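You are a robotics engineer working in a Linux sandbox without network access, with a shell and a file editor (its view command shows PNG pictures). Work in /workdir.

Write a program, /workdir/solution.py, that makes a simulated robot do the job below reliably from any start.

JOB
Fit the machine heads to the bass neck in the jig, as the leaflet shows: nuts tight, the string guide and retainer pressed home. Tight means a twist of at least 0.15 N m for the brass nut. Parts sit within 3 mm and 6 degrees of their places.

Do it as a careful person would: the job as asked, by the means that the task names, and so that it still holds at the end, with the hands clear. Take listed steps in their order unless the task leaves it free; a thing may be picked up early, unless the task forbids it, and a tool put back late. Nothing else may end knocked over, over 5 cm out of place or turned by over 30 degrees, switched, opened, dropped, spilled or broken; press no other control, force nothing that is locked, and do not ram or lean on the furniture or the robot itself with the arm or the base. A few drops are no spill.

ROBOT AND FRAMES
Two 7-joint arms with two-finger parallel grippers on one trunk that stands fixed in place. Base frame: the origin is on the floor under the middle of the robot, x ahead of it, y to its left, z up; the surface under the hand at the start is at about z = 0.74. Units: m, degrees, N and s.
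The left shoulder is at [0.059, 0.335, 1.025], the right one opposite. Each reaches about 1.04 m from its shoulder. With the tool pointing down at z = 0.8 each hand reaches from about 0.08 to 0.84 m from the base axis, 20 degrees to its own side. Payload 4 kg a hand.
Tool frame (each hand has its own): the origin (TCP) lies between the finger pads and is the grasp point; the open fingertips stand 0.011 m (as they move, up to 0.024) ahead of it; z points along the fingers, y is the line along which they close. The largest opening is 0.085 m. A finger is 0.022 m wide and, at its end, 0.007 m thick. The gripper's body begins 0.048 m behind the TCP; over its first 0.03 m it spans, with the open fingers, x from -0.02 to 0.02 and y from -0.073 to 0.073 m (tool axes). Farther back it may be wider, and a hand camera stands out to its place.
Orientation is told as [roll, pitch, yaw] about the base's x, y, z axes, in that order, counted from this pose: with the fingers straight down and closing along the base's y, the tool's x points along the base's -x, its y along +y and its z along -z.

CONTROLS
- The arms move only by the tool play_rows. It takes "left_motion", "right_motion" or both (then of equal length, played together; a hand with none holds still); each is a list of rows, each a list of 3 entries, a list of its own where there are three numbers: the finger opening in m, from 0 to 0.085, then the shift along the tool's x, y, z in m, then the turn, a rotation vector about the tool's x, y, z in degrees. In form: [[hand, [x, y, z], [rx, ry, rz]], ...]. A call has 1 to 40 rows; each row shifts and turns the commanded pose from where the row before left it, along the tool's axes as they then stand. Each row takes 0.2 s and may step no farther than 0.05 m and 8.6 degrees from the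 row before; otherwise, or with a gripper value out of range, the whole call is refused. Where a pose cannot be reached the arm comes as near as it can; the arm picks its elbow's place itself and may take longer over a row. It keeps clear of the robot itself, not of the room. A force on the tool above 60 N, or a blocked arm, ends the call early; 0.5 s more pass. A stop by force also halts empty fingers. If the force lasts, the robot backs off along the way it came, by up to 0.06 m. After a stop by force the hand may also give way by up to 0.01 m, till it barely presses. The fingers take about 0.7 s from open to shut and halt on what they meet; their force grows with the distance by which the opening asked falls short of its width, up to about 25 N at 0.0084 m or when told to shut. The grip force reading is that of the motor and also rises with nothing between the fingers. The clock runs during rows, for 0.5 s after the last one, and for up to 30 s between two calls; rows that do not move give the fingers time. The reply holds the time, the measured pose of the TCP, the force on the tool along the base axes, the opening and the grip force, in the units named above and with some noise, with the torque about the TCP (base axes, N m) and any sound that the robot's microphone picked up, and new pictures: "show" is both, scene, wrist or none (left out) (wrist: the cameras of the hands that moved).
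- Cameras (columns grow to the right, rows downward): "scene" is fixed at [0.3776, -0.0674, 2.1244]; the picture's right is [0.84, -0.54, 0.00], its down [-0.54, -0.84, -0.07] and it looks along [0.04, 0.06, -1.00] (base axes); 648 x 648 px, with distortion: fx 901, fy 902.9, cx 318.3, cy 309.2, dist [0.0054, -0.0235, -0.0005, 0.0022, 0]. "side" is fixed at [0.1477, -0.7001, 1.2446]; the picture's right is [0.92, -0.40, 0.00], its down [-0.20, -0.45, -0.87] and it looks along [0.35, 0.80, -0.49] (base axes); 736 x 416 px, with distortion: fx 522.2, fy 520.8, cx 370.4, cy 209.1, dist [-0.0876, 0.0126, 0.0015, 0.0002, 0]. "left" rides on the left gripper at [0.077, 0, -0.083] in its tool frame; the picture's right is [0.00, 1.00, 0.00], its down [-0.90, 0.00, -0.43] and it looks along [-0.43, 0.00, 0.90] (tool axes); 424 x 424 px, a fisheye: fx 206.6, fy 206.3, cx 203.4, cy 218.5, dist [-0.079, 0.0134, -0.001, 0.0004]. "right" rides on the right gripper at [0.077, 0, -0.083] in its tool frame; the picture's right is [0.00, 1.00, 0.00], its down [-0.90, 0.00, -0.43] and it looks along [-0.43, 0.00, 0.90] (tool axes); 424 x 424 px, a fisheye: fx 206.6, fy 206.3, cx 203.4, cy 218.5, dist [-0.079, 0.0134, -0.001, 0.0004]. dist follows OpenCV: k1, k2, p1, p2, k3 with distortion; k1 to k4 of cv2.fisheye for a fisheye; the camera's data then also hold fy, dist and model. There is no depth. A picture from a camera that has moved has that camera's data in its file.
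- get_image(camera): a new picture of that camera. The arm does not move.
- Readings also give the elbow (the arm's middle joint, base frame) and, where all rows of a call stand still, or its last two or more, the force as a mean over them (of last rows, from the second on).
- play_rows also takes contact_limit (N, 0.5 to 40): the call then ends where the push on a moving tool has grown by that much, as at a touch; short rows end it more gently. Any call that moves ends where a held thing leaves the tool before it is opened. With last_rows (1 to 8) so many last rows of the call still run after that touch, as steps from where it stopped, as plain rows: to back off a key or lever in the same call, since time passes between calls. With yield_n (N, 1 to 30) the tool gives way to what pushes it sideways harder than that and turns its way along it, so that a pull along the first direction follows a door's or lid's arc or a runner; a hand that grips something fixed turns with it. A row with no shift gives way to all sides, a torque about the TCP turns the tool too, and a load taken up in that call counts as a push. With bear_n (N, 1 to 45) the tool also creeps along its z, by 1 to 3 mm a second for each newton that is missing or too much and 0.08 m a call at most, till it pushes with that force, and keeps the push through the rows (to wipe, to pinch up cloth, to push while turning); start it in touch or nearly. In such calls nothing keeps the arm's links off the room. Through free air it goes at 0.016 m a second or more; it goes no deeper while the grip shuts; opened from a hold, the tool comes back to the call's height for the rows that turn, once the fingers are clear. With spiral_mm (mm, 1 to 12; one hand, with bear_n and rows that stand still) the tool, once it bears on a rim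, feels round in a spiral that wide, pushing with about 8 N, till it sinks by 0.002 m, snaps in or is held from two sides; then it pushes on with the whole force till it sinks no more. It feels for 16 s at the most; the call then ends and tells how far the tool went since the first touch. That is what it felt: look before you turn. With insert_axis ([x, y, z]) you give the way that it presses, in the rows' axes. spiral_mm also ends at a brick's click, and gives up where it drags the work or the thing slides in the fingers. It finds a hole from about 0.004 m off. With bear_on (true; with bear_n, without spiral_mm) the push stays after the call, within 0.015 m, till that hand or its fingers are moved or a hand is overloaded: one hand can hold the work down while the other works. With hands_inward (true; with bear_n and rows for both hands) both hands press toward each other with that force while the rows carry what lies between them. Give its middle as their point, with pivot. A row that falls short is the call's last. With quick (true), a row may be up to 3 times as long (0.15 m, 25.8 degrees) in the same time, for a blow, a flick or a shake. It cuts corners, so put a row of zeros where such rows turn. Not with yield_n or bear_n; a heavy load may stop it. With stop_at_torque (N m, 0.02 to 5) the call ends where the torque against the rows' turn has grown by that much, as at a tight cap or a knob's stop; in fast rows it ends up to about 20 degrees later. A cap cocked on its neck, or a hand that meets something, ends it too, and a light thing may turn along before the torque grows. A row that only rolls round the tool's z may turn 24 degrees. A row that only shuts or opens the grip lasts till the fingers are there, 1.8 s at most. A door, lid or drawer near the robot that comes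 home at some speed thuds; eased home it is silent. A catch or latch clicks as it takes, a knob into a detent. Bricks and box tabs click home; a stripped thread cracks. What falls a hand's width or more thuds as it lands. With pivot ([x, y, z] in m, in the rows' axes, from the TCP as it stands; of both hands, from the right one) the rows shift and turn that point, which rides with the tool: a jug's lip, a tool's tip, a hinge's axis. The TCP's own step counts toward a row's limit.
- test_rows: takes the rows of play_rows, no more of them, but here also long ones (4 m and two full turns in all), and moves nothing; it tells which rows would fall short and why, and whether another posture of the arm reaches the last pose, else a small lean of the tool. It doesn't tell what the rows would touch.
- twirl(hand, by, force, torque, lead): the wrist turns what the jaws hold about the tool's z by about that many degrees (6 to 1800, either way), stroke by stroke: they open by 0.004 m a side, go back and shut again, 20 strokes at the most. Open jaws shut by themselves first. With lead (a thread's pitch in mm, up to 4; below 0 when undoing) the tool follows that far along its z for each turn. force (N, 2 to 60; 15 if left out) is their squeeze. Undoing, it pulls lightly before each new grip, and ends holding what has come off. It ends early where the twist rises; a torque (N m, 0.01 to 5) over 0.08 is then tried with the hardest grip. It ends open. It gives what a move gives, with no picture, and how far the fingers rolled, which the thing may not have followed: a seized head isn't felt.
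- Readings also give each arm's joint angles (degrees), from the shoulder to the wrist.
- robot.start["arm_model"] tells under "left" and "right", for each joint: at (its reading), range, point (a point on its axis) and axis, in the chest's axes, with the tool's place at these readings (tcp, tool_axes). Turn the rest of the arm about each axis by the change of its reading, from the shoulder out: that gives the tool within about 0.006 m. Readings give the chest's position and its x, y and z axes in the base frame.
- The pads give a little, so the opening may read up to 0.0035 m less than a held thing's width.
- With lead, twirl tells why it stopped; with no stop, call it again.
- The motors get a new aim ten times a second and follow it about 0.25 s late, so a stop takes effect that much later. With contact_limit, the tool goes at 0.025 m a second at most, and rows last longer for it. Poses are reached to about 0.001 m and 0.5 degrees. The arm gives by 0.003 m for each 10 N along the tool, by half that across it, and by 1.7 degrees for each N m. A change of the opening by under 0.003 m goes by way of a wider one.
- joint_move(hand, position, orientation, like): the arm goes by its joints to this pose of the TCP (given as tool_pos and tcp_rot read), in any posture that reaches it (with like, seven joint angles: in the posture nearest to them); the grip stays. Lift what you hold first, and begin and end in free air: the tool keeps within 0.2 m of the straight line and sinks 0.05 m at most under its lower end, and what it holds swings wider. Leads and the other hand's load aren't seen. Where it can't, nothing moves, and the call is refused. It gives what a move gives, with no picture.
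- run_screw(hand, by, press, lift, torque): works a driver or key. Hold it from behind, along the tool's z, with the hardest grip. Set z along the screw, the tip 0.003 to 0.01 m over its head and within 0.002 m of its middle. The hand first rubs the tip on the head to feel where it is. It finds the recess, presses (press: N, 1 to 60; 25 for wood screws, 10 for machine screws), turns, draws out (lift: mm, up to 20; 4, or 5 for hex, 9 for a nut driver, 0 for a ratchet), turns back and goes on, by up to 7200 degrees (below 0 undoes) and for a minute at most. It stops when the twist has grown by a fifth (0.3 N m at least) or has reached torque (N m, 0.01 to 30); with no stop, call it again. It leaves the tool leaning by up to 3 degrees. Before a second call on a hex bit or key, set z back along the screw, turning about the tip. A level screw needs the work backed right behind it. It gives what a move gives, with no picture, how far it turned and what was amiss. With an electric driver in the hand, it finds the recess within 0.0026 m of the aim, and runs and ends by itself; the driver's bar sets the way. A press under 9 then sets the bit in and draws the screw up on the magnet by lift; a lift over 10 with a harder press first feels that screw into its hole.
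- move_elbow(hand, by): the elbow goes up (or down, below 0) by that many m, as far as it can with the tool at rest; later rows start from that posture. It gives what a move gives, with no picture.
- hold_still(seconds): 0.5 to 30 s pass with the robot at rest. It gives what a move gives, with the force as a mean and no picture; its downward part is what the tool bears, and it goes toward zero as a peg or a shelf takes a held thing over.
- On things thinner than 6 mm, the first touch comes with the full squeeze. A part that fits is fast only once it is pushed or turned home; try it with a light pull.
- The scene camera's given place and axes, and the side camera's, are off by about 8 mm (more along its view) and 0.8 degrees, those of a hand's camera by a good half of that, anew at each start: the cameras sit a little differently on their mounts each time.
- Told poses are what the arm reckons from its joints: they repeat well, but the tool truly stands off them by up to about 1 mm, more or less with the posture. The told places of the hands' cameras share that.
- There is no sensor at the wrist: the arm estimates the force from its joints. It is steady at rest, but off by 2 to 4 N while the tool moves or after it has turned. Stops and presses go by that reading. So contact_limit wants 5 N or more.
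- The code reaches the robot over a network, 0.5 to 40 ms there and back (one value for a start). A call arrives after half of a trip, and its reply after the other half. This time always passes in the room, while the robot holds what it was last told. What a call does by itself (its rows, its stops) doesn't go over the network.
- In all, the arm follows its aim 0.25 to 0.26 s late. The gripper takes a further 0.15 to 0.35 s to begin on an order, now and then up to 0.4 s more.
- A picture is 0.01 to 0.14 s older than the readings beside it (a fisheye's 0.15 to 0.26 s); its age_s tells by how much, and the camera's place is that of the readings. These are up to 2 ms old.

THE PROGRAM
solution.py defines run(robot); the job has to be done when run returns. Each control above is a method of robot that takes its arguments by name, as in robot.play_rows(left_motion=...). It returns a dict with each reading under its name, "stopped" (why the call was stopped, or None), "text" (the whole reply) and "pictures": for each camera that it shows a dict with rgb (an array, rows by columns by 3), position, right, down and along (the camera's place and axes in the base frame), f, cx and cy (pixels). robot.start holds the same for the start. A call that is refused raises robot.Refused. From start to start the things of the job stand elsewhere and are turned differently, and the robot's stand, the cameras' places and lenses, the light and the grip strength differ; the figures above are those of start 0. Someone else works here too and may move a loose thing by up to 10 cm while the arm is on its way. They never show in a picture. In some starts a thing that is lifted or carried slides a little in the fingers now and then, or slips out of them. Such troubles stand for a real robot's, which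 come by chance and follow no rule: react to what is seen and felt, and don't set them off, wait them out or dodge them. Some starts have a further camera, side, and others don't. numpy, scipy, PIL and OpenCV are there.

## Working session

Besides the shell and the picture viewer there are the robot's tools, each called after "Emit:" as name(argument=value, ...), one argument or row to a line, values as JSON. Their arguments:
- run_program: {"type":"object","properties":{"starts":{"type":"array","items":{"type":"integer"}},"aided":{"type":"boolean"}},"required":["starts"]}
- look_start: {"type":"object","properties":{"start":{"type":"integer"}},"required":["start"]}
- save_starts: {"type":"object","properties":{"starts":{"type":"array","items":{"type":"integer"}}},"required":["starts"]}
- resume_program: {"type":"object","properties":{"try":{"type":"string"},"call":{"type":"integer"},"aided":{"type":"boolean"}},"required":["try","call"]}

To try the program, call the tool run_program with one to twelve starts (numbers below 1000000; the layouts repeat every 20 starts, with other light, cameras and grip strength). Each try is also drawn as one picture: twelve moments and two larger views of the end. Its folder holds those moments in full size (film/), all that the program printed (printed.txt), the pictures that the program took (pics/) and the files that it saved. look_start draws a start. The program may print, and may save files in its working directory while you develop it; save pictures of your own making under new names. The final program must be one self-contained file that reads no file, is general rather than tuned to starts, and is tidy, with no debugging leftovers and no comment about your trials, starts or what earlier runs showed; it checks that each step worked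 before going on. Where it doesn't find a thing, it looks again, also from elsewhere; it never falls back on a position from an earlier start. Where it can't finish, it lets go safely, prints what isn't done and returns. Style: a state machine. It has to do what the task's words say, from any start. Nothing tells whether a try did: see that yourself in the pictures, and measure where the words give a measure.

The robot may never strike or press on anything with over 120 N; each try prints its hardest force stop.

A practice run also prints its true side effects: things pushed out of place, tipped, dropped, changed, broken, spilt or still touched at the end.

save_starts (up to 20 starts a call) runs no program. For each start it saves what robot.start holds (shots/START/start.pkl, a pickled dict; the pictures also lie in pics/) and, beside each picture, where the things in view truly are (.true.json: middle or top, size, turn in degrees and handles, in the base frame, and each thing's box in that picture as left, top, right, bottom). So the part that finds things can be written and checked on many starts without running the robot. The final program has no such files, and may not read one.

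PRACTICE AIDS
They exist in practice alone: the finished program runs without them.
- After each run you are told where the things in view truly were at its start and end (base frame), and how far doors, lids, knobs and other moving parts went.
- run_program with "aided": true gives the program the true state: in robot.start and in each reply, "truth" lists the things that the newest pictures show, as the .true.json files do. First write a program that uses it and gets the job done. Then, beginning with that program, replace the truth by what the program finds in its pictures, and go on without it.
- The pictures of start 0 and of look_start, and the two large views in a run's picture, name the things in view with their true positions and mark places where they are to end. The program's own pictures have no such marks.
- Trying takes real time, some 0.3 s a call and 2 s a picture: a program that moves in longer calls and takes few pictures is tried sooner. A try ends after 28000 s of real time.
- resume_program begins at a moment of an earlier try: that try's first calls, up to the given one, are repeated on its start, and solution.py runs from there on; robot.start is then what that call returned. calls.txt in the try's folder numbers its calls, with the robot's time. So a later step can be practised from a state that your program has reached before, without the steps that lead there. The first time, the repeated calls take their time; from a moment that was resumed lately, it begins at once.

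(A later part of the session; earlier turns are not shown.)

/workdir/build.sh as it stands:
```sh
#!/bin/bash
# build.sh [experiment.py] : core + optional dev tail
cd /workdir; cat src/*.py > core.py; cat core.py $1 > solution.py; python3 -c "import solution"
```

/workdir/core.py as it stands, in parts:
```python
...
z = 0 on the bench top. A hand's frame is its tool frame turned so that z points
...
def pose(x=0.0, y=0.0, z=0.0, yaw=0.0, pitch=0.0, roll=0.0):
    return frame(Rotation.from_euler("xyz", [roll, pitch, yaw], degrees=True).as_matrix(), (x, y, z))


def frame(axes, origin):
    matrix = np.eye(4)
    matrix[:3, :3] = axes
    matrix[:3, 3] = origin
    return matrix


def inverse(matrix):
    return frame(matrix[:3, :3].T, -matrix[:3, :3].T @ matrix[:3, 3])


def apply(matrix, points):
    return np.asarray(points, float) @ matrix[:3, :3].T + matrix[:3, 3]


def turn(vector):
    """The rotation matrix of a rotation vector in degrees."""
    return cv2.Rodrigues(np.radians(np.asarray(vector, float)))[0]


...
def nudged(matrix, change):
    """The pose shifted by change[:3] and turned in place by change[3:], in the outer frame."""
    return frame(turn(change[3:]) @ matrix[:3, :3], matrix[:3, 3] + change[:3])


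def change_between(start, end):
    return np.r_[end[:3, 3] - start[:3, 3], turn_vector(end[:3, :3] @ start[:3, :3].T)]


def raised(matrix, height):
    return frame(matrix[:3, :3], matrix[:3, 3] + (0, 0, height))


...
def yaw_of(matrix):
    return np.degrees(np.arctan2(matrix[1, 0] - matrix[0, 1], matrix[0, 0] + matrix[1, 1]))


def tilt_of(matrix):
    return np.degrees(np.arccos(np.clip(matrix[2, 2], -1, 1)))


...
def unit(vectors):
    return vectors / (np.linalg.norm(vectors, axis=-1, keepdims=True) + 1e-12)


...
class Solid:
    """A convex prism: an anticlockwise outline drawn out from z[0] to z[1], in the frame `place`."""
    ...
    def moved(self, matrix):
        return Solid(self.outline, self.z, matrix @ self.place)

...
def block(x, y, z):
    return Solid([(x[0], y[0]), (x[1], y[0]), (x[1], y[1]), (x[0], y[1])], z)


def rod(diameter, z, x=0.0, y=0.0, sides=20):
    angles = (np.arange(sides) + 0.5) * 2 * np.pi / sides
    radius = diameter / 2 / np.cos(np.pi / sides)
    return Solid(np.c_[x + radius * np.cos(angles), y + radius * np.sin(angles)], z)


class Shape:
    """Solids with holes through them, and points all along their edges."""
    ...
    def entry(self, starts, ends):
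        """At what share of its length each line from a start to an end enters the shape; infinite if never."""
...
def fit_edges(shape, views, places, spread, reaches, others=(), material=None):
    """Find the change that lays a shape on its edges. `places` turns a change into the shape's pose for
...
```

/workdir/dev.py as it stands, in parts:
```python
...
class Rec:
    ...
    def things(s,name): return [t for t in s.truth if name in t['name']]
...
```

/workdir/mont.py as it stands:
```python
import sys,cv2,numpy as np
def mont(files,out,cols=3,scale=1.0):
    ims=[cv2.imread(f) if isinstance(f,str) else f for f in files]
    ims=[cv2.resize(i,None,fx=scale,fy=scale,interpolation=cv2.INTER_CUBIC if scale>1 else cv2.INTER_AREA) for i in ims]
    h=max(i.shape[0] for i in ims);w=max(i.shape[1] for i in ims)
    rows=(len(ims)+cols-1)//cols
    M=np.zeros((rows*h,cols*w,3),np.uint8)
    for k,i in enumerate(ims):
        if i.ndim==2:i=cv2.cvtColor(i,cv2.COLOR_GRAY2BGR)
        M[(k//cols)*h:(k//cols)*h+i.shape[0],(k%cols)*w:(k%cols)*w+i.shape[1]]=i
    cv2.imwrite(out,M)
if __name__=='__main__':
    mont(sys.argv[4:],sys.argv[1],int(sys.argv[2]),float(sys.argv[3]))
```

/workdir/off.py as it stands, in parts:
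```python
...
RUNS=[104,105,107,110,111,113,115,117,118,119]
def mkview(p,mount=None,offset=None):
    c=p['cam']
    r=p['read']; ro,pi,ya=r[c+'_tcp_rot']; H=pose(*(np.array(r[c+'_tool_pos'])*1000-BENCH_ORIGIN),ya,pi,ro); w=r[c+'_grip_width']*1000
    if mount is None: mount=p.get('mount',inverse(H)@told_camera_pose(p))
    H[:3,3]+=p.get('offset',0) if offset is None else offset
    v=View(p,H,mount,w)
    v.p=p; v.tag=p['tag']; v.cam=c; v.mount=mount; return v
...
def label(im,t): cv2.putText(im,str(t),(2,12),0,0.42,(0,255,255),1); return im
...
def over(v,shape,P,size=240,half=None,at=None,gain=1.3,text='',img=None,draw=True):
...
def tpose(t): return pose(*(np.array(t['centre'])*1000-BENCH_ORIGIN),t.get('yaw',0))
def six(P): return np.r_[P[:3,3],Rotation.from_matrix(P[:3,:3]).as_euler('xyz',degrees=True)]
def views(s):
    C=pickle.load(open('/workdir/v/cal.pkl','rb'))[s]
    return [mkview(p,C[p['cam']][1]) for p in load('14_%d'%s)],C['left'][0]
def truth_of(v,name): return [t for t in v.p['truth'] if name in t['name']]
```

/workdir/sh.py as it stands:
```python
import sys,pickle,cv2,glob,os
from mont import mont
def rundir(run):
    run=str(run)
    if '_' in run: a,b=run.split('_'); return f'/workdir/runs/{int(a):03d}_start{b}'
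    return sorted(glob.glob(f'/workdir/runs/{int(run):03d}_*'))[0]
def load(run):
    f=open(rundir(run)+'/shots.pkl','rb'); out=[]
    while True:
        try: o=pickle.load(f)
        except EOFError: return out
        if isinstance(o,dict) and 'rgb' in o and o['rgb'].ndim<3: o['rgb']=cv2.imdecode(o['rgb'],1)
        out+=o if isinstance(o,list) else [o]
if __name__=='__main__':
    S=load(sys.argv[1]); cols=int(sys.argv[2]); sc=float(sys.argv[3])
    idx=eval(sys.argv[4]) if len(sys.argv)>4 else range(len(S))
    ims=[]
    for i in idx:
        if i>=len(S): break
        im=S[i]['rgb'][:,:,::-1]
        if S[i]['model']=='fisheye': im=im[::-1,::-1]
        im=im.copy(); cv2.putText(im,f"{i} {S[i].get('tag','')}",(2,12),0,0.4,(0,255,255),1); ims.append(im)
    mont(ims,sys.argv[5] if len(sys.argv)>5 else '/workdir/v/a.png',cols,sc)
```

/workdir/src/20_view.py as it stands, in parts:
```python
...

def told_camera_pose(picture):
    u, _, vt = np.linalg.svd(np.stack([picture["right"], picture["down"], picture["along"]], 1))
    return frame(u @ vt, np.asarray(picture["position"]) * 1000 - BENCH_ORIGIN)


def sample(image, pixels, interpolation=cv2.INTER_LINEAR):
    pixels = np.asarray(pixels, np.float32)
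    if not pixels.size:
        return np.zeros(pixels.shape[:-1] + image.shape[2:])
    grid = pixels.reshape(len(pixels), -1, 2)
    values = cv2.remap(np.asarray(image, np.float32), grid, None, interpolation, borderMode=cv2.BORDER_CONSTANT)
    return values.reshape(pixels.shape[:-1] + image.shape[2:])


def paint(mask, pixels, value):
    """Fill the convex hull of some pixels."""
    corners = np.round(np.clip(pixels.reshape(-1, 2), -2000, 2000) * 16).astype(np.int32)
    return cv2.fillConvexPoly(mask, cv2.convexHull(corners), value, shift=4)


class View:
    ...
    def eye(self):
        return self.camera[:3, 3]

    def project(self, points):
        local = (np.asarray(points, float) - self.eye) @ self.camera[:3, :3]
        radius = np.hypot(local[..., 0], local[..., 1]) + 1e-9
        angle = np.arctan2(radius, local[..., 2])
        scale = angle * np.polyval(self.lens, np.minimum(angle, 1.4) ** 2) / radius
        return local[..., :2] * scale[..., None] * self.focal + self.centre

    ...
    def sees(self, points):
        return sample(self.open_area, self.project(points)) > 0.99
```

View /workdir/v/a.png

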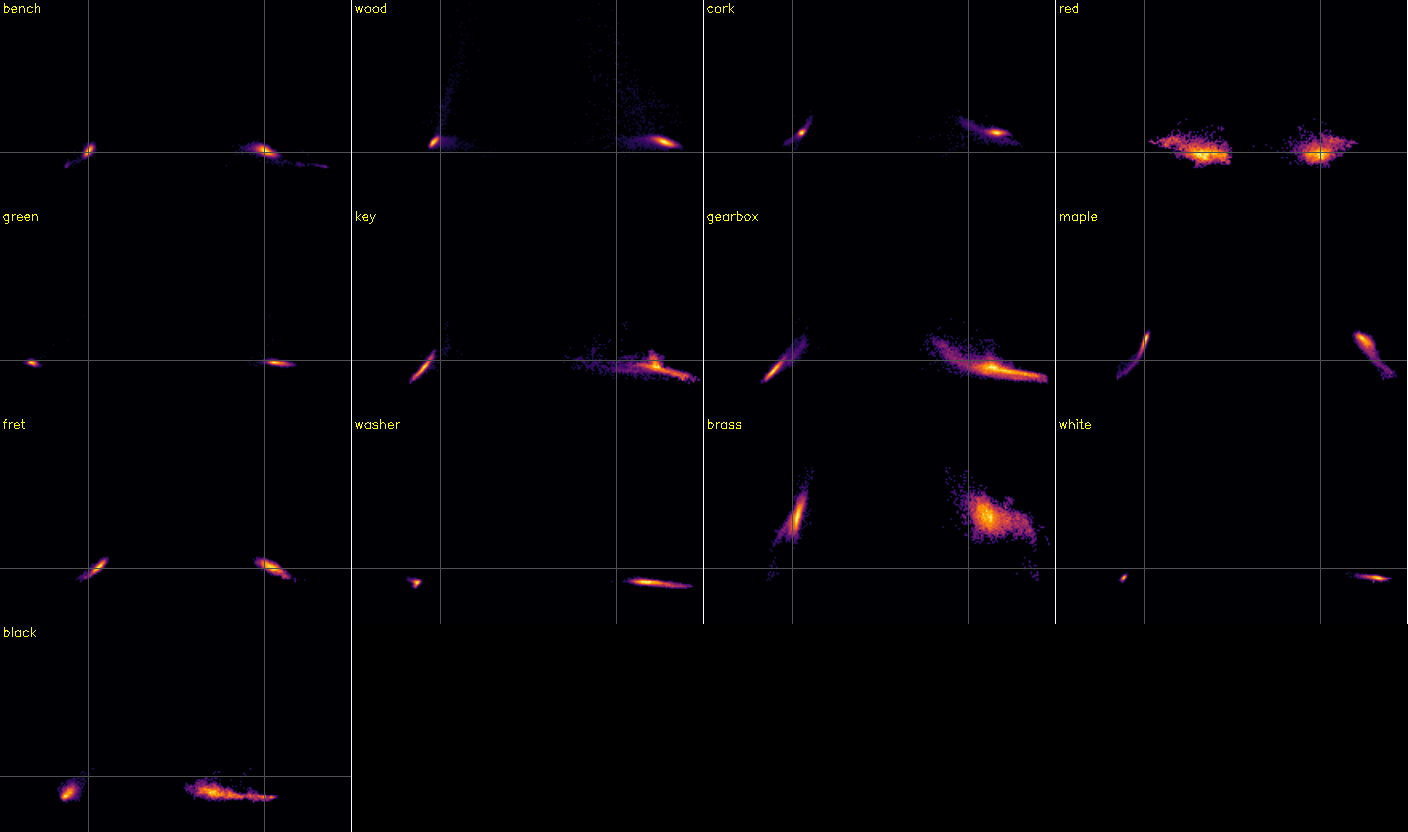

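```bash
cd /workdir; python3 - <<'E'
s=open('src/20_view.py').read()
s=s.replace('''def told_camera_pose''','''# Brightness, redness and yellowness: log ratios to the bench's own colour in the same picture.
MATERIALS = {
    "bench": ((-0.7, 0.35), (-0.08, 0.08), (-0.14, 0.14)),
    "wood": ((0.4, 9), (-0.22, 0.16), (0.14, 0.52)),
    "red": ((-0.9, 9), (0.3, 9), (-0.4, 0.35)),
    "green": ((-0.6, 0.7), (-9, -0.38), (-0.2, 0.2)),
    "brass": ((-0.8, 9), (-0.25, 0.22), (0.54, 9)),
    "steel": ((-0.1, 9), (-0.32, -0.07), (-0.3, 0.21)),
    "white": ((0.6, 9), (-0.32, -0.1), (-0.2, 0.2)),
    "black": ((-9, 0.05), (-0.36, -0.1), (-9, -0.15)),
}
COLOUR_BLUR = np.array([0.25, 0.07, 0.1], np.float32)
BENCH_COLOUR = ((3.6, 4.8), (0.12, 0.36), (0.9, 1.27))


def told_camera_pose''')
s=s.rstrip()+'''

    def _tones(self):
        red, green, blue = np.moveaxis(np.log(cv2.GaussianBlur(self.rgb.astype(np.float32), (0, 0), 0.6) + 4), 2, 0)
        return np.stack([green, red - green, 1.2 * green - blue], -1)

    @cached_property
    def bench_tone(self):
        tones = self._tones()[self.open_area > 0][::7]
        low, high = np.transpose(BENCH_COLOUR)
        brown = tones[((tones > low) & (tones < high)).all(1)]
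        return np.median(brown, 0) if len(brown) > 100 else (low + high) / 2

    def likeness(self, material):
        """For each pixel, from 0 to 1, how much it looks like the material."""
        if material not in self.likenesses:
            low, high = np.float32(np.transpose(MATERIALS[material]) + self.bench_tone)
            tones = self._tones()
            within = np.minimum(tones - low, high - tones) / COLOUR_BLUR
            self.likenesses[material] = np.uint8(255 * np.clip(0.5 + within, 0, 1).prod(2) * self.open_area)
        return self.likenesses[material] / np.float32(255)


'''
s=s.replace("[4::-1]\n","[4::-1]\n        self.likenesses = {}\n")
open('src/20_view.py','w').write(s)
E
cat > src/25_kinds.py <<'E'
# ---------------------------------------------------------------- the things of the job

@dataclass(eq=False)
class Kind:
    """A sort of thing. It is found by the material of its first `marked` solids, on a grid of `grain` mm.
    It looks the same after a turn of `period` about its z. `rests` are the ways it lies by itself when
    not upright, as pitch and roll, and `leans` further ways it may lie against something."""
    name: str
    shape: Shape
    material: str
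    marked: int = 1
    grain: float = 1.0
    period: float = 360.0
    rests: tuple = ()
    leans: tuple = ()
    wobble: float = 0.0

    @cached_property
    def marker(self):
        return Shape(self.shape.solids[:self.marked], spacing=3 * self.grain)

    @cached_property
    def attitudes(self):
        step = min(30.0, np.degrees(4 * self.grain / self.marker.radius))
        turns = [(self.period, (0, 0))] + [(360, tilt) for tilt in self.rests + self.leans]
        return [pose(0, 0, 0, yaw, *tilt)[:3, :3] for period, tilt in turns
                for yaw in np.linspace(0, period, int(np.ceil(period / step)), endpoint=False)]


POSTS = [(32, 24), (-32, 24), (32, -24), (-32, -24)]
PLATE_TOP = 12.0
GEARBOX_HEIGHT = 16.0
HEADSTOCK_TOP = 15.0
FRETBOARD_TOP = 25.0
PIN_HOLE_X = 70.0
SLOT_X = 98.4


def neck_section(start, end, z):
    widths = np.interp((start, end), (88, 427), (22.2, 27.6))
    return Solid([(start, -widths[0]), (end, -widths[1]), (end, widths[1]), (start, widths[0])], z)


POCKET_WALL = Solid([(14.45, 12), (18.9, 12), (18.2, 17)], (-14.7, 14.7), pose(roll=90))
JIG = Kind("jig", Shape(
    [POCKET_WALL.moved(pose(x, y, yaw=yaw)) for x, y in POSTS for yaw in (0, 90, 180, 270)]
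    + [block((-67, 78), (-55, 55), (0, PLATE_TOP)), block((78, 292), (-20, 20), (0, PLATE_TOP)),
       block((287.5, 332), (-32, 32), (0, 28))], spacing=3), "red", marked=16, grain=1.5)
LEAFLET = Kind("leaflet", Shape(
    [block(x, (-210, 210), (-1, 0)).moved(pose(z=1, pitch=-54)) for x in ((0, 40), (0, 327))], spacing=6),
    "white", grain=5)
BOARD = Kind("washer board", Shape(
    [block((-140, 140), (-40, 40), (0, 10))], spacing=3), "green", grain=3, period=180)
CRADLE = Kind("cradle", Shape([block((12, 342), (-30, 30), (0, 22))], spacing=3), "wood")
NECK = Kind("neck", Shape(
    [Solid([(-72.5, -32.6), (-68.5, -39.5), (-62, -42), (57.6, -42), (88.6, -23), (88.6, 23), (57.6, 42),
            (-49.5, 42), (-57.6, 39.8), (-64.6, 33.3), (-67.8, 24.5)], (0, HEADSTOCK_TOP)),
     neck_section(86, 427, (0, 19)), neck_section(90, 95.3, (5, FRETBOARD_TOP)),
     neck_section(101.5, 427, (5, FRETBOARD_TOP))],
    [rod(14.7, (0, HEADSTOCK_TOP), x, y) for x, y in POSTS] + [rod(4.1, (5, HEADSTOCK_TOP), PIN_HOLE_X)]
    + [rod(6.2, (20, FRETBOARD_TOP), x) for x in (172.9, 223.2, 268, 307.9, 359.8, 403.4)], spacing=3),
    "wood", grain=2, wobble=4)
HEAD = Kind("machine head", Shape(
    [block((-13.5, 13.5), (-13.5, 13.5), (0, 14.3)), rod(13.6, (10, 40.8)),
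     Solid([(34.2, -4.3), (40.2, -12.7), (53.9, -14.5), (58, -11.8), (57.8, 9.4), (51.9, 14.2), (40.2, 12.7),
            (34.2, 4.3)], (9.6, 11.8)),
     rod(4, (10, 38), sides=12).moved(pose(z=10.7, pitch=90)), rod(10, (30, 59.2))]),
    "steel", marked=4, grain=1.5, rests=((0, 101), (0, -101), (-101, 0), (136, 0)), wobble=8)
WASHER = Kind("washer", Shape([rod(25, (0, 2))], [rod(14.2, (0, 2))]), "steel", period=1,
              leans=((25, 0), (50, 0), (75, 0)), wobble=8)
NUT = Kind("nut", Shape([rod(21.2, (0, 8), sides=6)], [rod(13.9, (0, 8))], spacing=1), "brass", period=60,
           rests=((90, 0),), leans=((30, 0), (0, 30), (55, 0), (0, 55)), wobble=10)
GUIDE = Kind("string guide", Shape([block((-2.8, 2.8), (-22.2, 22.2), (0, 10.3))], spacing=1), "white", period=180,
             rests=((90, 0),), wobble=6)
RETAINER = Kind("string retainer", Shape([rod(16.6, (12, 19)), rod(4, (0, 14), sides=12)]), "black", marked=2,
                period=1, rests=((63, 0), (90, 0), (180, 0)), wobble=8)


@dataclass(eq=False)
class Thing:
    kind: Kind
    place: np.ndarray

    @property
    def middle(self):
        return apply(self.place, self.kind.marker.middle)

    def distance(self, points):
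        return self.kind.shape.distance(apply(inverse(self.place), points))

    def hides(self, eye, points):
        own = inverse(self.place)
        return self.kind.shape.entry(apply(own, [eye]), apply(own, points)) < 1

    def tops(self, spots):
        """Its height over spots on the bench; 0 beside it."""
        ends = [apply(inverse(self.place), np.c_[spots, np.full(len(spots), z)]) for z in (300, 0)]
        return np.maximum(300.2 - 300 * self.kind.shape.entry(*ends), 0)


E
cat > src/35_find.py <<'E'
# ---------------------------------------------------------------- finding things

@dataclass
class Sighting:
    place: np.ndarray
    contrast: float = 0.0
    match: float = 0.0

    @property
    def score(self):
        return self.contrast * self.match


def level_grid(centre, radius, grain):
    """A level square of points about a centre; x grows with the column, y with the row."""
    ticks = np.arange(-round(radius / grain), round(radius / grain) + 1) * grain
    return np.stack(np.meshgrid(ticks, ticks, [0.0]), -1)[:, :, 0] + centre


def cast(eye, points, z):
    """Where the lines from the eye through the points meet the level z."""
    return eye[:2] + (points[..., :2] - eye[:2]) * (z - eye[2]) / np.minimum(points[..., 2:] - eye[2], -10)


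def stencil(kind, place, eye, centre, radius):
    """Weights over a level grid that take the mean around a thing from the mean inside it."""
    cells = round(radius / kind.grain)

    def outline(points):
        pixels = (cast(eye, apply(place, points), centre[2]) - centre[:2]) / kind.grain + cells
        return paint(np.zeros((2 * cells + 1,) * 2, np.float32), pixels, 1)

    inside = np.max([outline(solid.rims) for solid in kind.marker.solids], 0)
    for hole in kind.shape.holes:
        inside *= 1 - outline(hole.rims[0]) * outline(hole.rims[1])
    around = cv2.dilate(inside, cv2.getStructuringElement(cv2.MORPH_ELLIPSE, (9, 9))) - inside
    return inside / max(inside.sum(), 1) - around / max(around.sum(), 1)


def stencil_radius(kind, view, centre):
    return 4 * kind.grain + kind.marker.radius / max(0.6, unit(view.eye - centre)[2])


def match_silhouettes(kind, views, centre, radius, floors, attitudes):
    """For each attitude the best place within a radius of the centre, resting at one of the floor heights."""
    spots = level_grid((*centre[:2], 0), radius, kind.grain)
    spots = np.stack([spots + (0, 0, floor) for floor in floors])
    sizes = [stencil_radius(kind, view, centre) for view in views]
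    patches = [sample(view.likeness(kind.material), view.project(level_grid(centre, radius + size + 25, kind.grain)))
               for view, size in zip(views, sizes)]
    seen = np.maximum(sum(view.sees(spots) for view in views), min(1.5, len(views)))
    sightings = []
    for attitude in attitudes:
        place = frame(attitude, centre - attitude @ kind.marker.middle)
        middles = spots + (0, 0, centre[2] - apply(place, kind.shape.points)[:, 2].min())
        total = 0
        for view, size, patch in zip(views, sizes, patches):
            contrast = cv2.matchTemplate(patch, stencil(kind, place, view.eye, centre, size), cv2.TM_CCORR)
            total += sample(contrast, (cast(view.eye, middles, centre[2]) - centre[:2]) / kind.grain + len(contrast) // 2)
        best = np.unravel_index((total / seen).argmax(), total.shape)
        sightings.append(Sighting(frame(attitude, place[:3, 3] + middles[best] - centre), (total / seen)[best]))
    return sorted(sightings, key=lambda sighting: -sighting.contrast)


def contrast_of(kind, place, views):
    """How much more of its material the pictures show inside a thing's outline than around it."""
    centre = apply(place, kind.marker.middle)
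    contrasts = []
    for view in views:
        if view.sees([centre])[0]:
            size = stencil_radius(kind, view, centre)
            patch = sample(view.likeness(kind.material), view.project(level_grid(centre, size, kind.grain)))
            contrasts.append((patch * stencil(kind, place, view.eye, centre, size)).sum())
    return float(np.mean(contrasts or 0))


def refine(kind, place, views, spread, reach=3.0, others=()):
    """Fit a pose to the edges; `spread` is the doubt about it along and about the bench's axes."""
    middle = frame(np.eye(3), kind.marker.middle)

    def changed(change):
        return nudged(place @ middle, change) @ inverse(middle)

    reaches = np.geomspace(reach, 1.5, 2 + round(np.log2(reach)))
    change, match = fit_edges(kind.shape, views, lambda c: [changed(c)] * len(views), np.maximum(spread, 1e-3),
                              reaches, others, kind.material if kind.shape.radius < 60 else None)
    return Sighting(changed(change), contrast_of(kind, changed(change), views), match)


def laid_flat(kind, place, floors):
    """The nearest pose in which the thing rests by itself on one of the floors, if there is one near."""
    ups = [place[:3, :3] @ pose(0, 0, 0, 0, *tilt)[2, :3] for tilt in ((0, 0),) + kind.rests]
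    up = max(ups, key=lambda way: way[2])
    angle = np.degrees(np.arccos(min(up[2], 1)))
    attitude = turn(angle * unit(np.cross(up, (0, 0, 1)))) @ place[:3, :3]
    flat = frame(attitude, apply(place, kind.marker.middle) - attitude @ kind.marker.middle)
    gap = min(np.subtract(floors, apply(flat, kind.shape.points)[:, 2].min()), key=abs)
    return raised(flat, gap) if np.radians(angle) * kind.shape.radius < 5 and abs(gap) < 4 else None


def locate(kind, views, centre, radius, floors=(0,), others=(), tries=4):
    """The best sighting of a thing within a radius of the centre."""
    guesses = []
    for guess in match_silhouettes(kind, views, np.asarray(centre, float), radius, floors, kind.attitudes):
        if len(guesses) < tries and all(np.linalg.norm(change_between(guess.place, g.place)) > 18 for g in guesses):
            guesses.append(guess)
    sightings = []
    shift, spin = 2 * kind.grain, np.degrees(3 * kind.grain / kind.marker.radius)
    for guess in guesses:
        spread = (shift, shift, shift * bool(kind.wobble), kind.wobble, kind.wobble, spin)
        sighting = refine(kind, guess.place, views, spread, 2 + 2 * kind.grain, others)
        flat = laid_flat(kind, sighting.place, floors) if kind.shape.radius < 60 else None
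        if flat is not None:
            resting = refine(kind, flat, views, (shift, shift, 0.1, 0, 0, spin), 3, others)
            resting.match += 0.06
            sightings.append(resting)
        sightings.append(sighting)
    return max(sightings, key=lambda sighting: sighting.score)


def plan_view(views, material, grid):
    """How much each point of a grid looks like a material, going mostly by the nearest pictures."""
    total = weight = 1e-9
    for view in views:
        pixels = view.project(grid)
        nearness = (200 / np.linalg.norm((grid - view.eye) * (1.5, 1.5, 1), axis=-1)) ** 6
        total = total + nearness * sample(view.likeness(material), pixels)
        weight = weight + nearness * sample(view.open_area, pixels)
    return np.float32(total / (weight + 1e-4))


E
./build.sh; cat > t1.py <<'E'
from off import *
from scipy.spatial import ConvexHull
for K,c in((HEAD,(5,0,16)),(HEAD,(8,0,20)),(RETAINER,(0,0,14.6))):
    E=ConvexHull(np.concatenate([s.rims.reshape(-1,3) for s in K.shape.solids])).equations; c=np.array(c,float); o=set()
    for e in E:
        d=-(e[:3]@c+e[3])
        if (E[:,:3]@(c+d*e[:3])+E[:,3]).max()<0.02: u=-e[:3]; o.add((round(-np.degrees(np.arcsin(u[0]))),round(np.degrees(np.arctan2(u[1],u[2]))),round(d)) if K is HEAD else (round(np.degrees(np.arccos(u[2]))),round(d)))
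    print(K.name,o)
ims=[]
for s in RUNS:
    S=load('14_%d'%s); V=[mkview(p) for p in S[:3]]; VC,J=views(s); o=[]
    for K,vs,z,fl in((JIG,V,14,(0,)),(LEAFLET,VC[:3],16,(0,)),(BOARD,VC[:3],5,(0,)),(NECK,VC[:3],30,(0,22))):
        t=time.time(); g=match_silhouettes(K,vs,np.array([500,-50,z]),330,fl,K.attitudes)[0]; t1=time.time()-t
        r=locate(K,vs,apply(g.place,K.marker.middle),15,fl); o.append('%s c%.2f m%.2f %.1f/%.1fs'%(six(inverse(J)@r.place)[[0,1,2,5]].round().astype(int),r.contrast,r.match,t1,time.time()-t))
        if K is LEAFLET and s in(104,113,118): ims.append(over(vs[1],K.shape,r.place,400,gain=1))
    print(s,*o)
mont(ims,'v/a.png',3,1)
E
python3 t1.py
```

```text
machine head {(-79, 180, 18), (0, 0, 16), (0, -101, 13), (0, 101, 13), (42, -180, 32), (0, -180, 43)}
machine head {(-79, 180, 20), (42, -180, 27), (39, 165, 28), (0, 101, 12), (0, -101, 12), (0, 0, 20)}
string retainer {(63, 9), (62, 9), (0, 15), (90, 8), (180, 4)}Traceback (most recent call last):
  File "/workdir/t1.py", line 13, in <module>
    t=time.time(); g=match_silhouettes(K,vs,np.array([500,-50,z]),330,fl,K.attitudes)[0]; t1=time.time()-t
                     ~~~~~~~~~~~~~~~~~^^^^^^^^^^^^^^^^^^^^^^^^^^^^^^^^^^^^^^^^^^^^^^^
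  File "/workdir/core.py", line 524, in match_silhouettes
    seen = np.maximum(sum(view.sees(spots) for view in views), min(1.5, len(views)))
                      ~~~^^^^^^^^^^^^^^^^^^^^^^^^^^^^^^^^^^^^
  File "/workdir/core.py", line 524, in <genexpr>
    seen = np.maximum(sum(view.sees(spots) for view in views), min(1.5, len(views)))
                          ~~~~~~~~~^^^^^^^
  File "/workdir/core.py", line 282, in sees
    return sample(self.open_area, self.project(points)) > 0.99
           ~~~~~~^^^^^^^^^^^^^^^^^^^^^^^^^^^^^^^^^^^^^^
  File "/workdir/core.py", line 238, in sample
    values = cv2.remap(np.asarray(image, np.float32), grid, None, interpolation, borderMode=cv2.BORDER_CONSTANT)
cv2.error: OpenCV(4.12.0) /io/opencv/modules/imgproc/src/imgwarp.cpp:1713: error: (-215:Assertion failed) dst.cols < SHRT_MAX && dst.rows < SHRT_MAX && src.cols < SHRT_MAX && src.rows < SHRT_MAX in function 'remap'
```

```bash
cd /workdir; sed -i 's/grid = pixels.reshape(len(pixels), -1, 2)/grid = pixels.reshape(-1, *pixels.shape[-2:])/' src/20_view.py; sed -i 's/(136, 0))/(138, 0))/' src/25_kinds.py; ./build.sh; python3 t1.py | tail -n +4
```

```text
104 [2 1 0 0] c0.30 m0.61 2.5/3.2s [140 169   0  89] c0.57 m0.69 0.3/0.7s [286  94   0 177] c0.79 m0.60 0.4/0.7s [   7 -144   22    0] c0.86 m0.74 1.9/2.6s
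105 [-1  0  0  0] c0.10 m0.51 2.2/2.9s [108 165   0  91] c0.58 m0.71 0.3/0.7s [274  99   0 180] c0.79 m0.58 0.4/0.7s [  14 -162   22    5] c0.76 m0.71 2.0/2.8s
107 [2 6 0 0] c0.04 m0.47 2.3/3.0s [212 162   0  90] c0.53 m0.54 0.3/0.7s [ 272  100    0 -179] c0.75 m0.42 0.4/0.7s [  61 -151   23   -2] c0.88 m0.60 1.9/2.6s
110 [ 5 -6  0  0] c0.04 m0.51 2.4/3.1s [102 166   0  92] c0.53 m0.69 0.2/0.6s [ 274   98    0 -180] c0.75 m0.49 0.4/0.7s [  11 -187   21    1] c0.72 m0.61 1.9/2.5s
111 [ 4 -2  0  0] c0.04 m0.49 2.2/2.9s [182 172   0  89] c0.52 m0.63 0.3/0.7s [298  79   0 179] c0.74 m0.49 0.4/0.7s [   3 -142   23    0] c0.83 m0.65 1.9/2.5s
113 [  4 -10   0   0] c0.01 m0.44 2.2/2.9s [109 161   0  90] c0.58 m0.58 0.2/0.7s [279 108   0 177] c0.59 m0.31 0.3/0.6s [  44 -187   22    4] c0.75 m0.35 1.9/2.7s
115 [1 2 0 0] c0.20 m0.58 2.3/3.0s [102 170   0  91] c0.54 m0.70 0.3/0.7s [290  88   0 175] c0.76 m0.52 0.4/0.7s [  78 -163   22    5] c0.71 m0.71 2.0/2.7s
117 [-2 -3  0  0] c0.04 m0.55 2.2/2.9s [ 96 153   0  89] c0.58 m0.59 0.2/0.7s [301  97   0 176] c0.70 m0.38 0.3/0.7s [  12 -165   22    1] c0.63 m0.39 2.0/2.7s
118 [-273 -106    0    2] c0.09 m0.15 2.2/2.8s [160 165   0  89] c0.55 m0.65 0.2/0.6s [272 114   0 179] c0.41 m0.43 0.3/0.7s [  66 -184   23    3] c0.66 m0.67 1.9/2.6s
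119 [1 1 0 0] c0.09 m0.60 2.1/2.8s [129 168   0  88] c0.52 m0.63 0.2/0.7s [ 274   99    0 -180] c0.78 m0.59 0.3/0.6s [ 108 -102   21  -13] c0.67 m0.56 1.8/2.5s
```

```bash
cd /workdir; cat > t2.py <<'E'
from off import *
import sys
ims=[]
for s in map(int,sys.argv[1:]):
    V,J=views(s); vs=[v for v in V if v.tag in('survey','calib','over')]
    G=level_grid((520,-30,0),560,2.5)[:,60:-70]; Z=G+(0,0,10)
    M={m:plan_view(vs,m,G if m=='bench' else Z) for m in MATERIALS}
    col={'bench':(60,60,60),'wood':(90,130,160),'red':(0,0,255),'green':(0,140,0),'brass':(0,255,255),'steel':(255,255,255),'black':(255,0,255)}
    im=sum(M[m][...,None]*c for m,c in col.items()); ims.append(label(np.clip(im,0,255).astype(np.uint8).transpose(1,0,2)[::-1,::-1].copy(),s))
mont(ims,'v/a.png',2,1.6)
E
python3 t2.py 105 113 117 118
```

```text
(no output)
```

View /workdir/v/a.png

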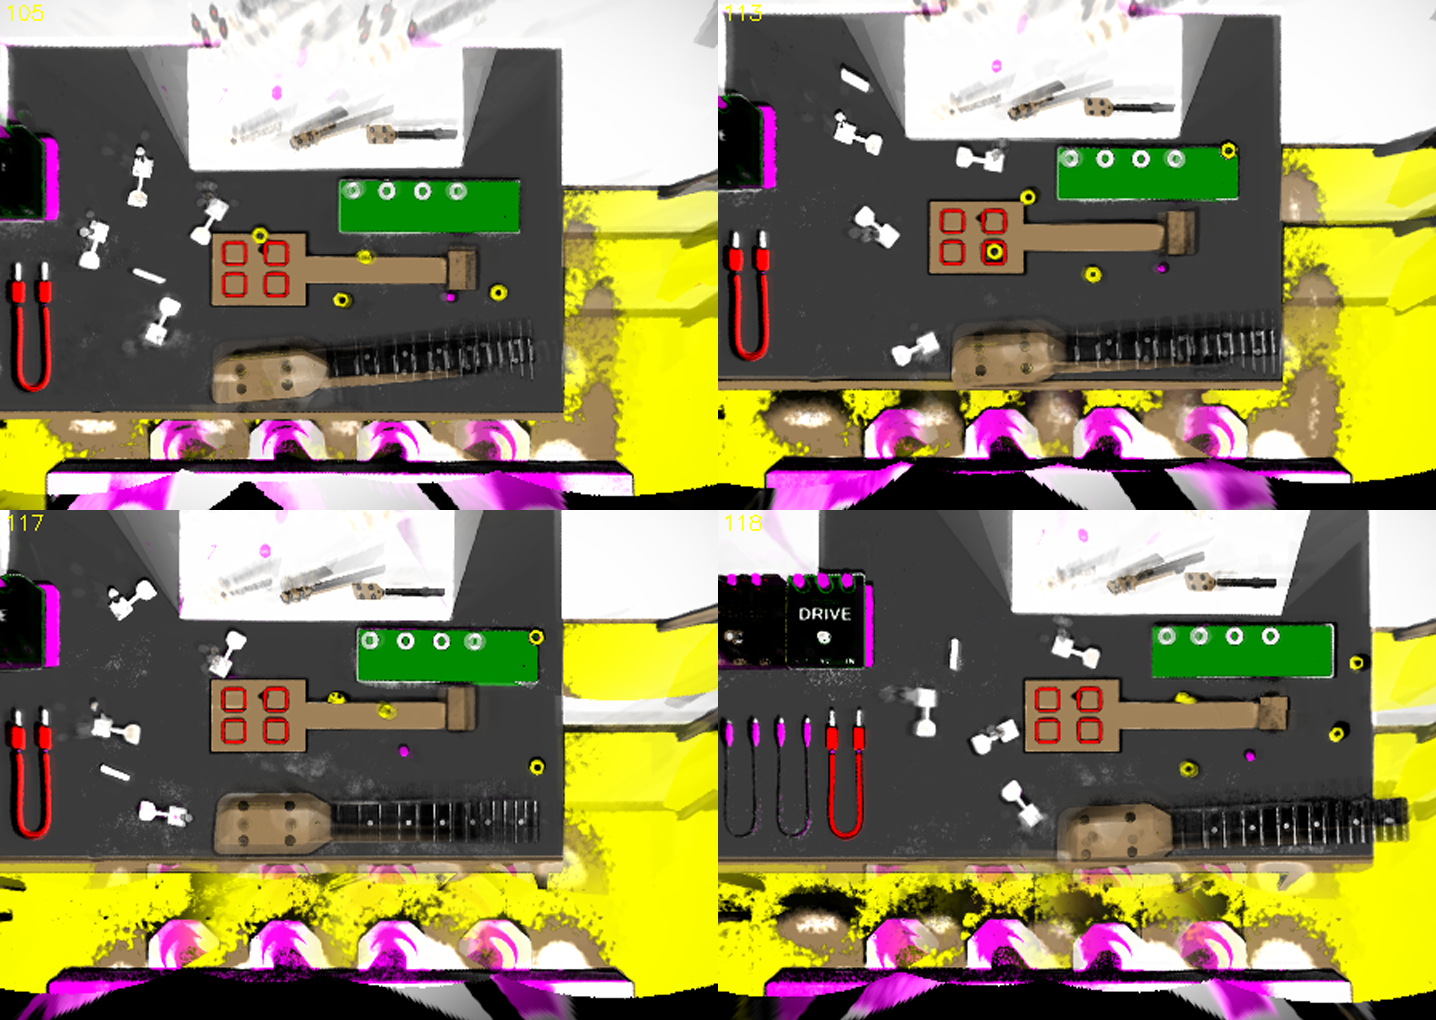

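```bash
cd /workdir; cat > src/40_bench.py <<'E'
# ---------------------------------------------------------------- what lies where

PLAN_GRAIN = 3.0
PLAN = level_grid((540, -30, 0), 600, PLAN_GRAIN)[:, 70:-70]
LEAST_SCORE = 0.14


def nearest_views(views, point, count):
    seeing = [view for view in views if view.sees(level_grid(point, 12, 12)).all()]
    return sorted(seeing, key=lambda view: np.linalg.norm((view.eye - point) * (1.5, 1.5, 1)))[:count]


class Bench:
    """The things found so far, and a plan of where the bench top shows."""

    def __init__(self):
        self.things = []
        self.bare = np.zeros(PLAN.shape[:2], bool)
        self.top = np.ones(PLAN.shape[:2], np.uint8)
        self.clutter = np.zeros(PLAN.shape[:2], np.uint8)

    def all(self, kind):
        return [thing for thing in self.things if thing.kind is kind]

    def one(self, kind):
        return next(iter(self.all(kind)), None)

    def near(self, point, radius, without=None):
        return [thing for thing in self.things if thing is not without and thing.distance(np.array([point]))[0] < radius]

    def tops(self, spots, things):
        return np.max([thing.tops(spots) for thing in things] + [np.zeros(len(spots))], 0)

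    def floors(self, centre, radius, without=None):
        """The heights at which something can rest near a place."""
        spots = level_grid(centre, radius, radius / 8)[..., :2].reshape(-1, 2)
        large = [thing for thing in self.near(centre, radius + 60, without) if thing.kind.shape.radius > 60]
        tops = np.sort(self.tops(spots, large))
        levels = np.split(tops, np.flatnonzero(np.diff(tops) > 0.7) + 1)
        return sorted({0.0} | {float(np.median(level)) for level in levels if len(level) > 4 and level[0] < 60})

    def chart(self, views):
        """Note where the bench top shows, and how high unknown things on it are taken to be."""
        self.bare |= cv2.blur(plan_view(views, "bench", PLAN), (2, 2)) > 0.55
        patches = cv2.morphologyEx(np.uint8(self.bare), cv2.MORPH_OPEN, np.ones((7, 7)))
        labels = cv2.connectedComponents(cv2.dilate(patches, np.ones((5, 5))) | np.uint8(self.bare))[1] * patches
        main = np.argwhere(labels == np.bincount(labels.ravel(), minlength=2)[1:].argmax() + 1)
        if len(main):
            self.top = paint(np.zeros_like(patches), cv2.boxPoints(cv2.minAreaRect(np.float32(main[:, ::-1]))), 1)
        known = np.zeros_like(patches)
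        for thing in self.things:
            for solid in thing.kind.shape.solids:
                paint(known, self._cells(apply(thing.place, solid.rims)), 1)
        unknown = cv2.erode(self.top, np.ones((7, 7))) & ~self.bare & (1 - cv2.dilate(known, np.ones((13, 13))))
        self.clutter = np.maximum(15 * cv2.morphologyEx(unknown, cv2.MORPH_OPEN, np.ones((2, 2))),
                                  70 * cv2.morphologyEx(unknown, cv2.MORPH_OPEN, np.ones((20, 20))))

    @staticmethod
    def _cells(points):
        return (np.asarray(points)[..., :2] - PLAN[0, 0, :2]) / PLAN_GRAIN

    def read(self, plan, points):
        return sample(plan, self._cells(points), cv2.INTER_NEAREST)

    def find_large(self, kind, views, floors=(0,)):
        """Search the whole bench for a large thing."""
        centre = np.array([500.0, -50.0, np.mean(floors) + kind.marker.middle[2]])
        guess = match_silhouettes(kind, views, centre, 330, floors, kind.attitudes)[0]
        return locate(kind, views, apply(guess.place, kind.marker.middle), 15, floors)

    def find_small(self, kind, views, wanted):
        """Search the pictures for parts of a kind that are not known yet; gives the best sightings first."""
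        grid = PLAN + (0, 0, 10)
        grid[..., 2] = np.maximum(10, self.tops(PLAN[..., :2].reshape(-1, 2), self.all(NECK)).reshape(PLAN.shape[:2]))
        plan = plan_view(views, kind.material, grid)
        size = kind.marker.radius / PLAN_GRAIN
        blobs = cv2.GaussianBlur(plan, (0, 0), 0.4 * size) - cv2.GaussianBlur(plan, (0, 0), 1.2 * size)
        blobs *= (blobs == ndimage.maximum_filter(blobs, int(size) + 2)) & (self.top > 0) & (self.clutter < 50)
        found = []
        for cell in np.argsort(-blobs, axis=None)[:30]:
            centre = grid.reshape(-1, 3)[cell]
            if blobs.flat[cell] < 0.03 or sum(sighting.score > 2.5 * LEAST_SCORE for sighting in found) >= wanted:
                break
            close = nearest_views(views, centre, 3)
            if close and not self._taken(centre, kind, found):
                sighting = locate(kind, close, centre, 0.5 * kind.marker.radius + 5, self.floors(centre, 20),
                                  self.near(centre, 60))
                if sighting.score > LEAST_SCORE and not self._taken(apply(sighting.place, kind.marker.middle), kind, found):
                    found.append(sighting)
        return sorted(found, key=lambda sighting: -sighting.score)[:wanted]

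    def _taken(self, point, kind, found):
        """Whether a blob belongs to the leaflet or to a part that is known already."""
        alike = {"steel", "white"} if kind.material in ("steel", "white") else {kind.material}
        parts = [thing for thing in self.things if thing.kind.material in alike and thing.kind is not LEAFLET]
        parts += [Thing(kind, sighting.place) for sighting in found]
        spots = level_grid(point, 5, 5)[..., :2].reshape(-1, 2)
        return self.tops(spots, parts).any() or self.tops(3 * spots - 2 * point[:2], self.all(LEAFLET)).any()


E
./build.sh; cat > t3.py <<'E'
from off import *
import sys
NAMES={HEAD:'machine',WASHER:'washer',NUT:'nut',GUIDE:'guide',RETAINER:'retainer'}
def cen(K,P): return apply(P,(22,0,29.7) if K is HEAD else (0,0,10) if K is RETAINER else K.shape.middle)
def build(s,verbose=False):
    V,J=views(s); vs=[v for v in V if v.tag in('survey','calib','over')]; B=Bench(); B.things.append(Thing(JIG,J))
    for K,fl in((LEAFLET,(0,)),(BOARD,(0,)),(NECK,(0,22))): B.things.append(Thing(K,B.find_large(K,V[:3],fl).place))
    B.things.append(Thing(CRADLE,pose(*B.one(NECK).place[:2,3],0,yaw_of(B.one(NECK).place))))
    B.chart(vs); T={tuple(t['centre']):t for v in vs for t in v.p['truth']}
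    for K,n in((HEAD,4),(WASHER,4),(NUT,4),(GUIDE,1),(RETAINER,1)):
        t0=time.time(); F=B.find_small(K,vs,n+verbose); o=[]
        for f in F:
            t=min([t for t in T.values() if NAMES[K] in t['name']],key=lambda t:np.linalg.norm(tpose(t)[:3,3]-cen(K,f.place))); e=np.linalg.norm(tpose(t)[:3,3]-cen(K,f.place))
            o.append('%.2f'%f.score+('' if e<2 and abs(tilt_of(f.place)-t['tilt'])<5 else '(e%.0f t%.0f/%d)'%(e,tilt_of(f.place),t['tilt'])))
        if verbose: print(' ',NAMES[K][:4],*o,'%.0fs'%(time.time()-t0),end='')
        B.things+=[Thing(K,f.place) for f in F[:n]]
    B.chart(vs); return B,V
if __name__=='__main__':
    for s in map(int,sys.argv[1:]): print(s,end=''); build(s,True); print()
E
(python3 t3.py 104 105 107 111 > /tmp/a.txt 2>&1 &  python3 t3.py 113 115 117 118 119 > /tmp/b.txt 2>&1; wait); cat /tmp/a.txt /tmp/b.txt
```

```text
104  mach 0.41 0.40 0.37 0.37 13s  wash 0.63(e2 t9/0) 0.61(e1 t9/0) 0.54(e1 t12/0) 0.52(e2 t17/0) 0.18(e551 t56/0) 4s  nut 0.61 0.51 0.28(e5 t18/0) 0.25 2s  guid 0.50 1s  reta 3s
105  mach 0.41 0.39 0.39 0.38 13s  wash 0.51(e2 t9/0) 0.41(e3 t13/0) 0.39(e2 t17/0) 0.36(e1 t14/0) 0.31(e497 t50/0) 3s  nut 0.55 0.44 0.35(e4 t23/0) 0.33(e2 t34/0) 2s  guid 0.51 2s  reta 0.20 2s
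107  mach 0.38 0.37 0.37 0.35 17s  wash 0.57(e1 t9/0) 0.57(e2 t14/0) 0.48(e2 t15/0) 0.48(e1 t16/0) 0.20(e537 t56/0) 4s  nut 0.53 0.33(e3 t56/34) 0.29 0.17(e6 t94/35) 2s  guid 0.40 3s  reta 0.15(e903 t90/0) 3s
111  mach 0.42 0.41 0.37 0.15(e2 t0/0) 20s  wash 0.64(e1 t8/0) 0.57(e1 t11/0) 0.56(e1 t11/0) 0.50(e1 t14/0) 0.24(e231 t85/0) 4s  nut 0.45 0.40 0.38(e1 t27/0) 2s  guid 0.70 0.24(e78 t0/0) 2s  reta 0.28 4s
113  mach 0.37 0.35 0.31 0.29 14s  wash 0.41(e1 t8/0) 0.40(e1 t15/0) 0.33(e1 t22/0) 0.33(e1 t15/0) 0.24(e497 t50/0) 3s  nut 0.61(e3 t0/0) 0.42 0.35(e3 t22/0) 0.21 2s  guid 0.26 1s  reta 0.15 2s
115  mach 0.45 0.40 0.37 0.37 13s  wash 0.69(e1 t6/0) 0.67(e1 t8/0) 0.63(e2 t10/0) 0.57(e1 t12/0) 0.25(e557 t50/0) 3s  nut 0.59 0.51 0.45 0.27 3s  guid 3s  reta 0.33 3s
117  mach 0.41 0.36 0.35 0.34 18s  wash 0.62(e1 t6/0) 0.56(e1 t9/0) 0.50(e0 t8/0) 0.40(e1 t13/0) 0.17(e523 t48/0) 4s  nut 0.46 0.38 0.33 0.20(e4 t27/0) 2s  guid 0.38 2s  reta 0.30 3s
118  mach 0.35 0.33 0.33 0.30(e7 t1/0) 14s  wash 0.61(e2 t9/0) 0.47(e2 t11/0) 0.46(e2 t9/0) 0.44(e2 t11/0) 0.19(e332 t77/0) 3s  nut 0.37(e3 t72/53) 0.30 0.16(e7 t36/0) 0.16(e9 t90/0) 2s  guid 0.43 0.26(e137 t3/0) 2s  reta 0.16(e734 t90/0) 0.15(e700 t90/0) 4s
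119  mach 0.46 0.44 0.39 0.33 15s  wash 0.54(e1 t10/0) 0.50(e1 t9/0) 0.49(e1 t13/0) 0.47(e2 t18/0) 0.33(e496 t51/0) 4s  nut 0.55 0.47 0.41 0.28(e5 t18/0) 2s  guid 0.52 3s  reta 0.21(e11 t180/0) 3s
```

```bash
cd /workdir; cat > z3.py <<'E'
from off import *
import sys
D=Shape([rod(10,(0,1))]); name,mat=sys.argv[1:3]; a=[];b=[]
for s in RUNS:
    V,J=views(s); seen=set()
    for v in [v for v in V if v.tag.startswith(name)]:
        xy=np.array(v.tag.split()[1:],float); t=min(truth_of(v,name),key=lambda t:np.linalg.norm(tpose(t)[:2,3]-xy))
        if v.tag in seen or (name=='nut' and t['centre'][2]<.746): continue
        seen.add(v.tag)
        if len(sys.argv)>3: v=nearest_views([w for w in V if w.tag in('survey','calib')],tpose(t)[:3,3],1)[0]
        a.append(np.concatenate([over(v,D,tpose(t),120,24,(0,0,0),1.4,'%d %d'%(s,t['tilt']),draw=False),over(v,D,tpose(t),120,24,(0,0,0),255,draw=False,img=v.likeness(mat)[...,None].repeat(3,2))]))
mont(a,'v/a.png' if name=='nut' else 'v/b.png',12,1)
E
python3 z3.py nut brass; python3 z3.py retainer black s; python3 -c "
import cv2,numpy as np
cv2.imwrite('v/a.png',np.concatenate([cv2.imread('v/a.png'),cv2.imread('v/b.png')]))"
```

```text
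(no output)
```

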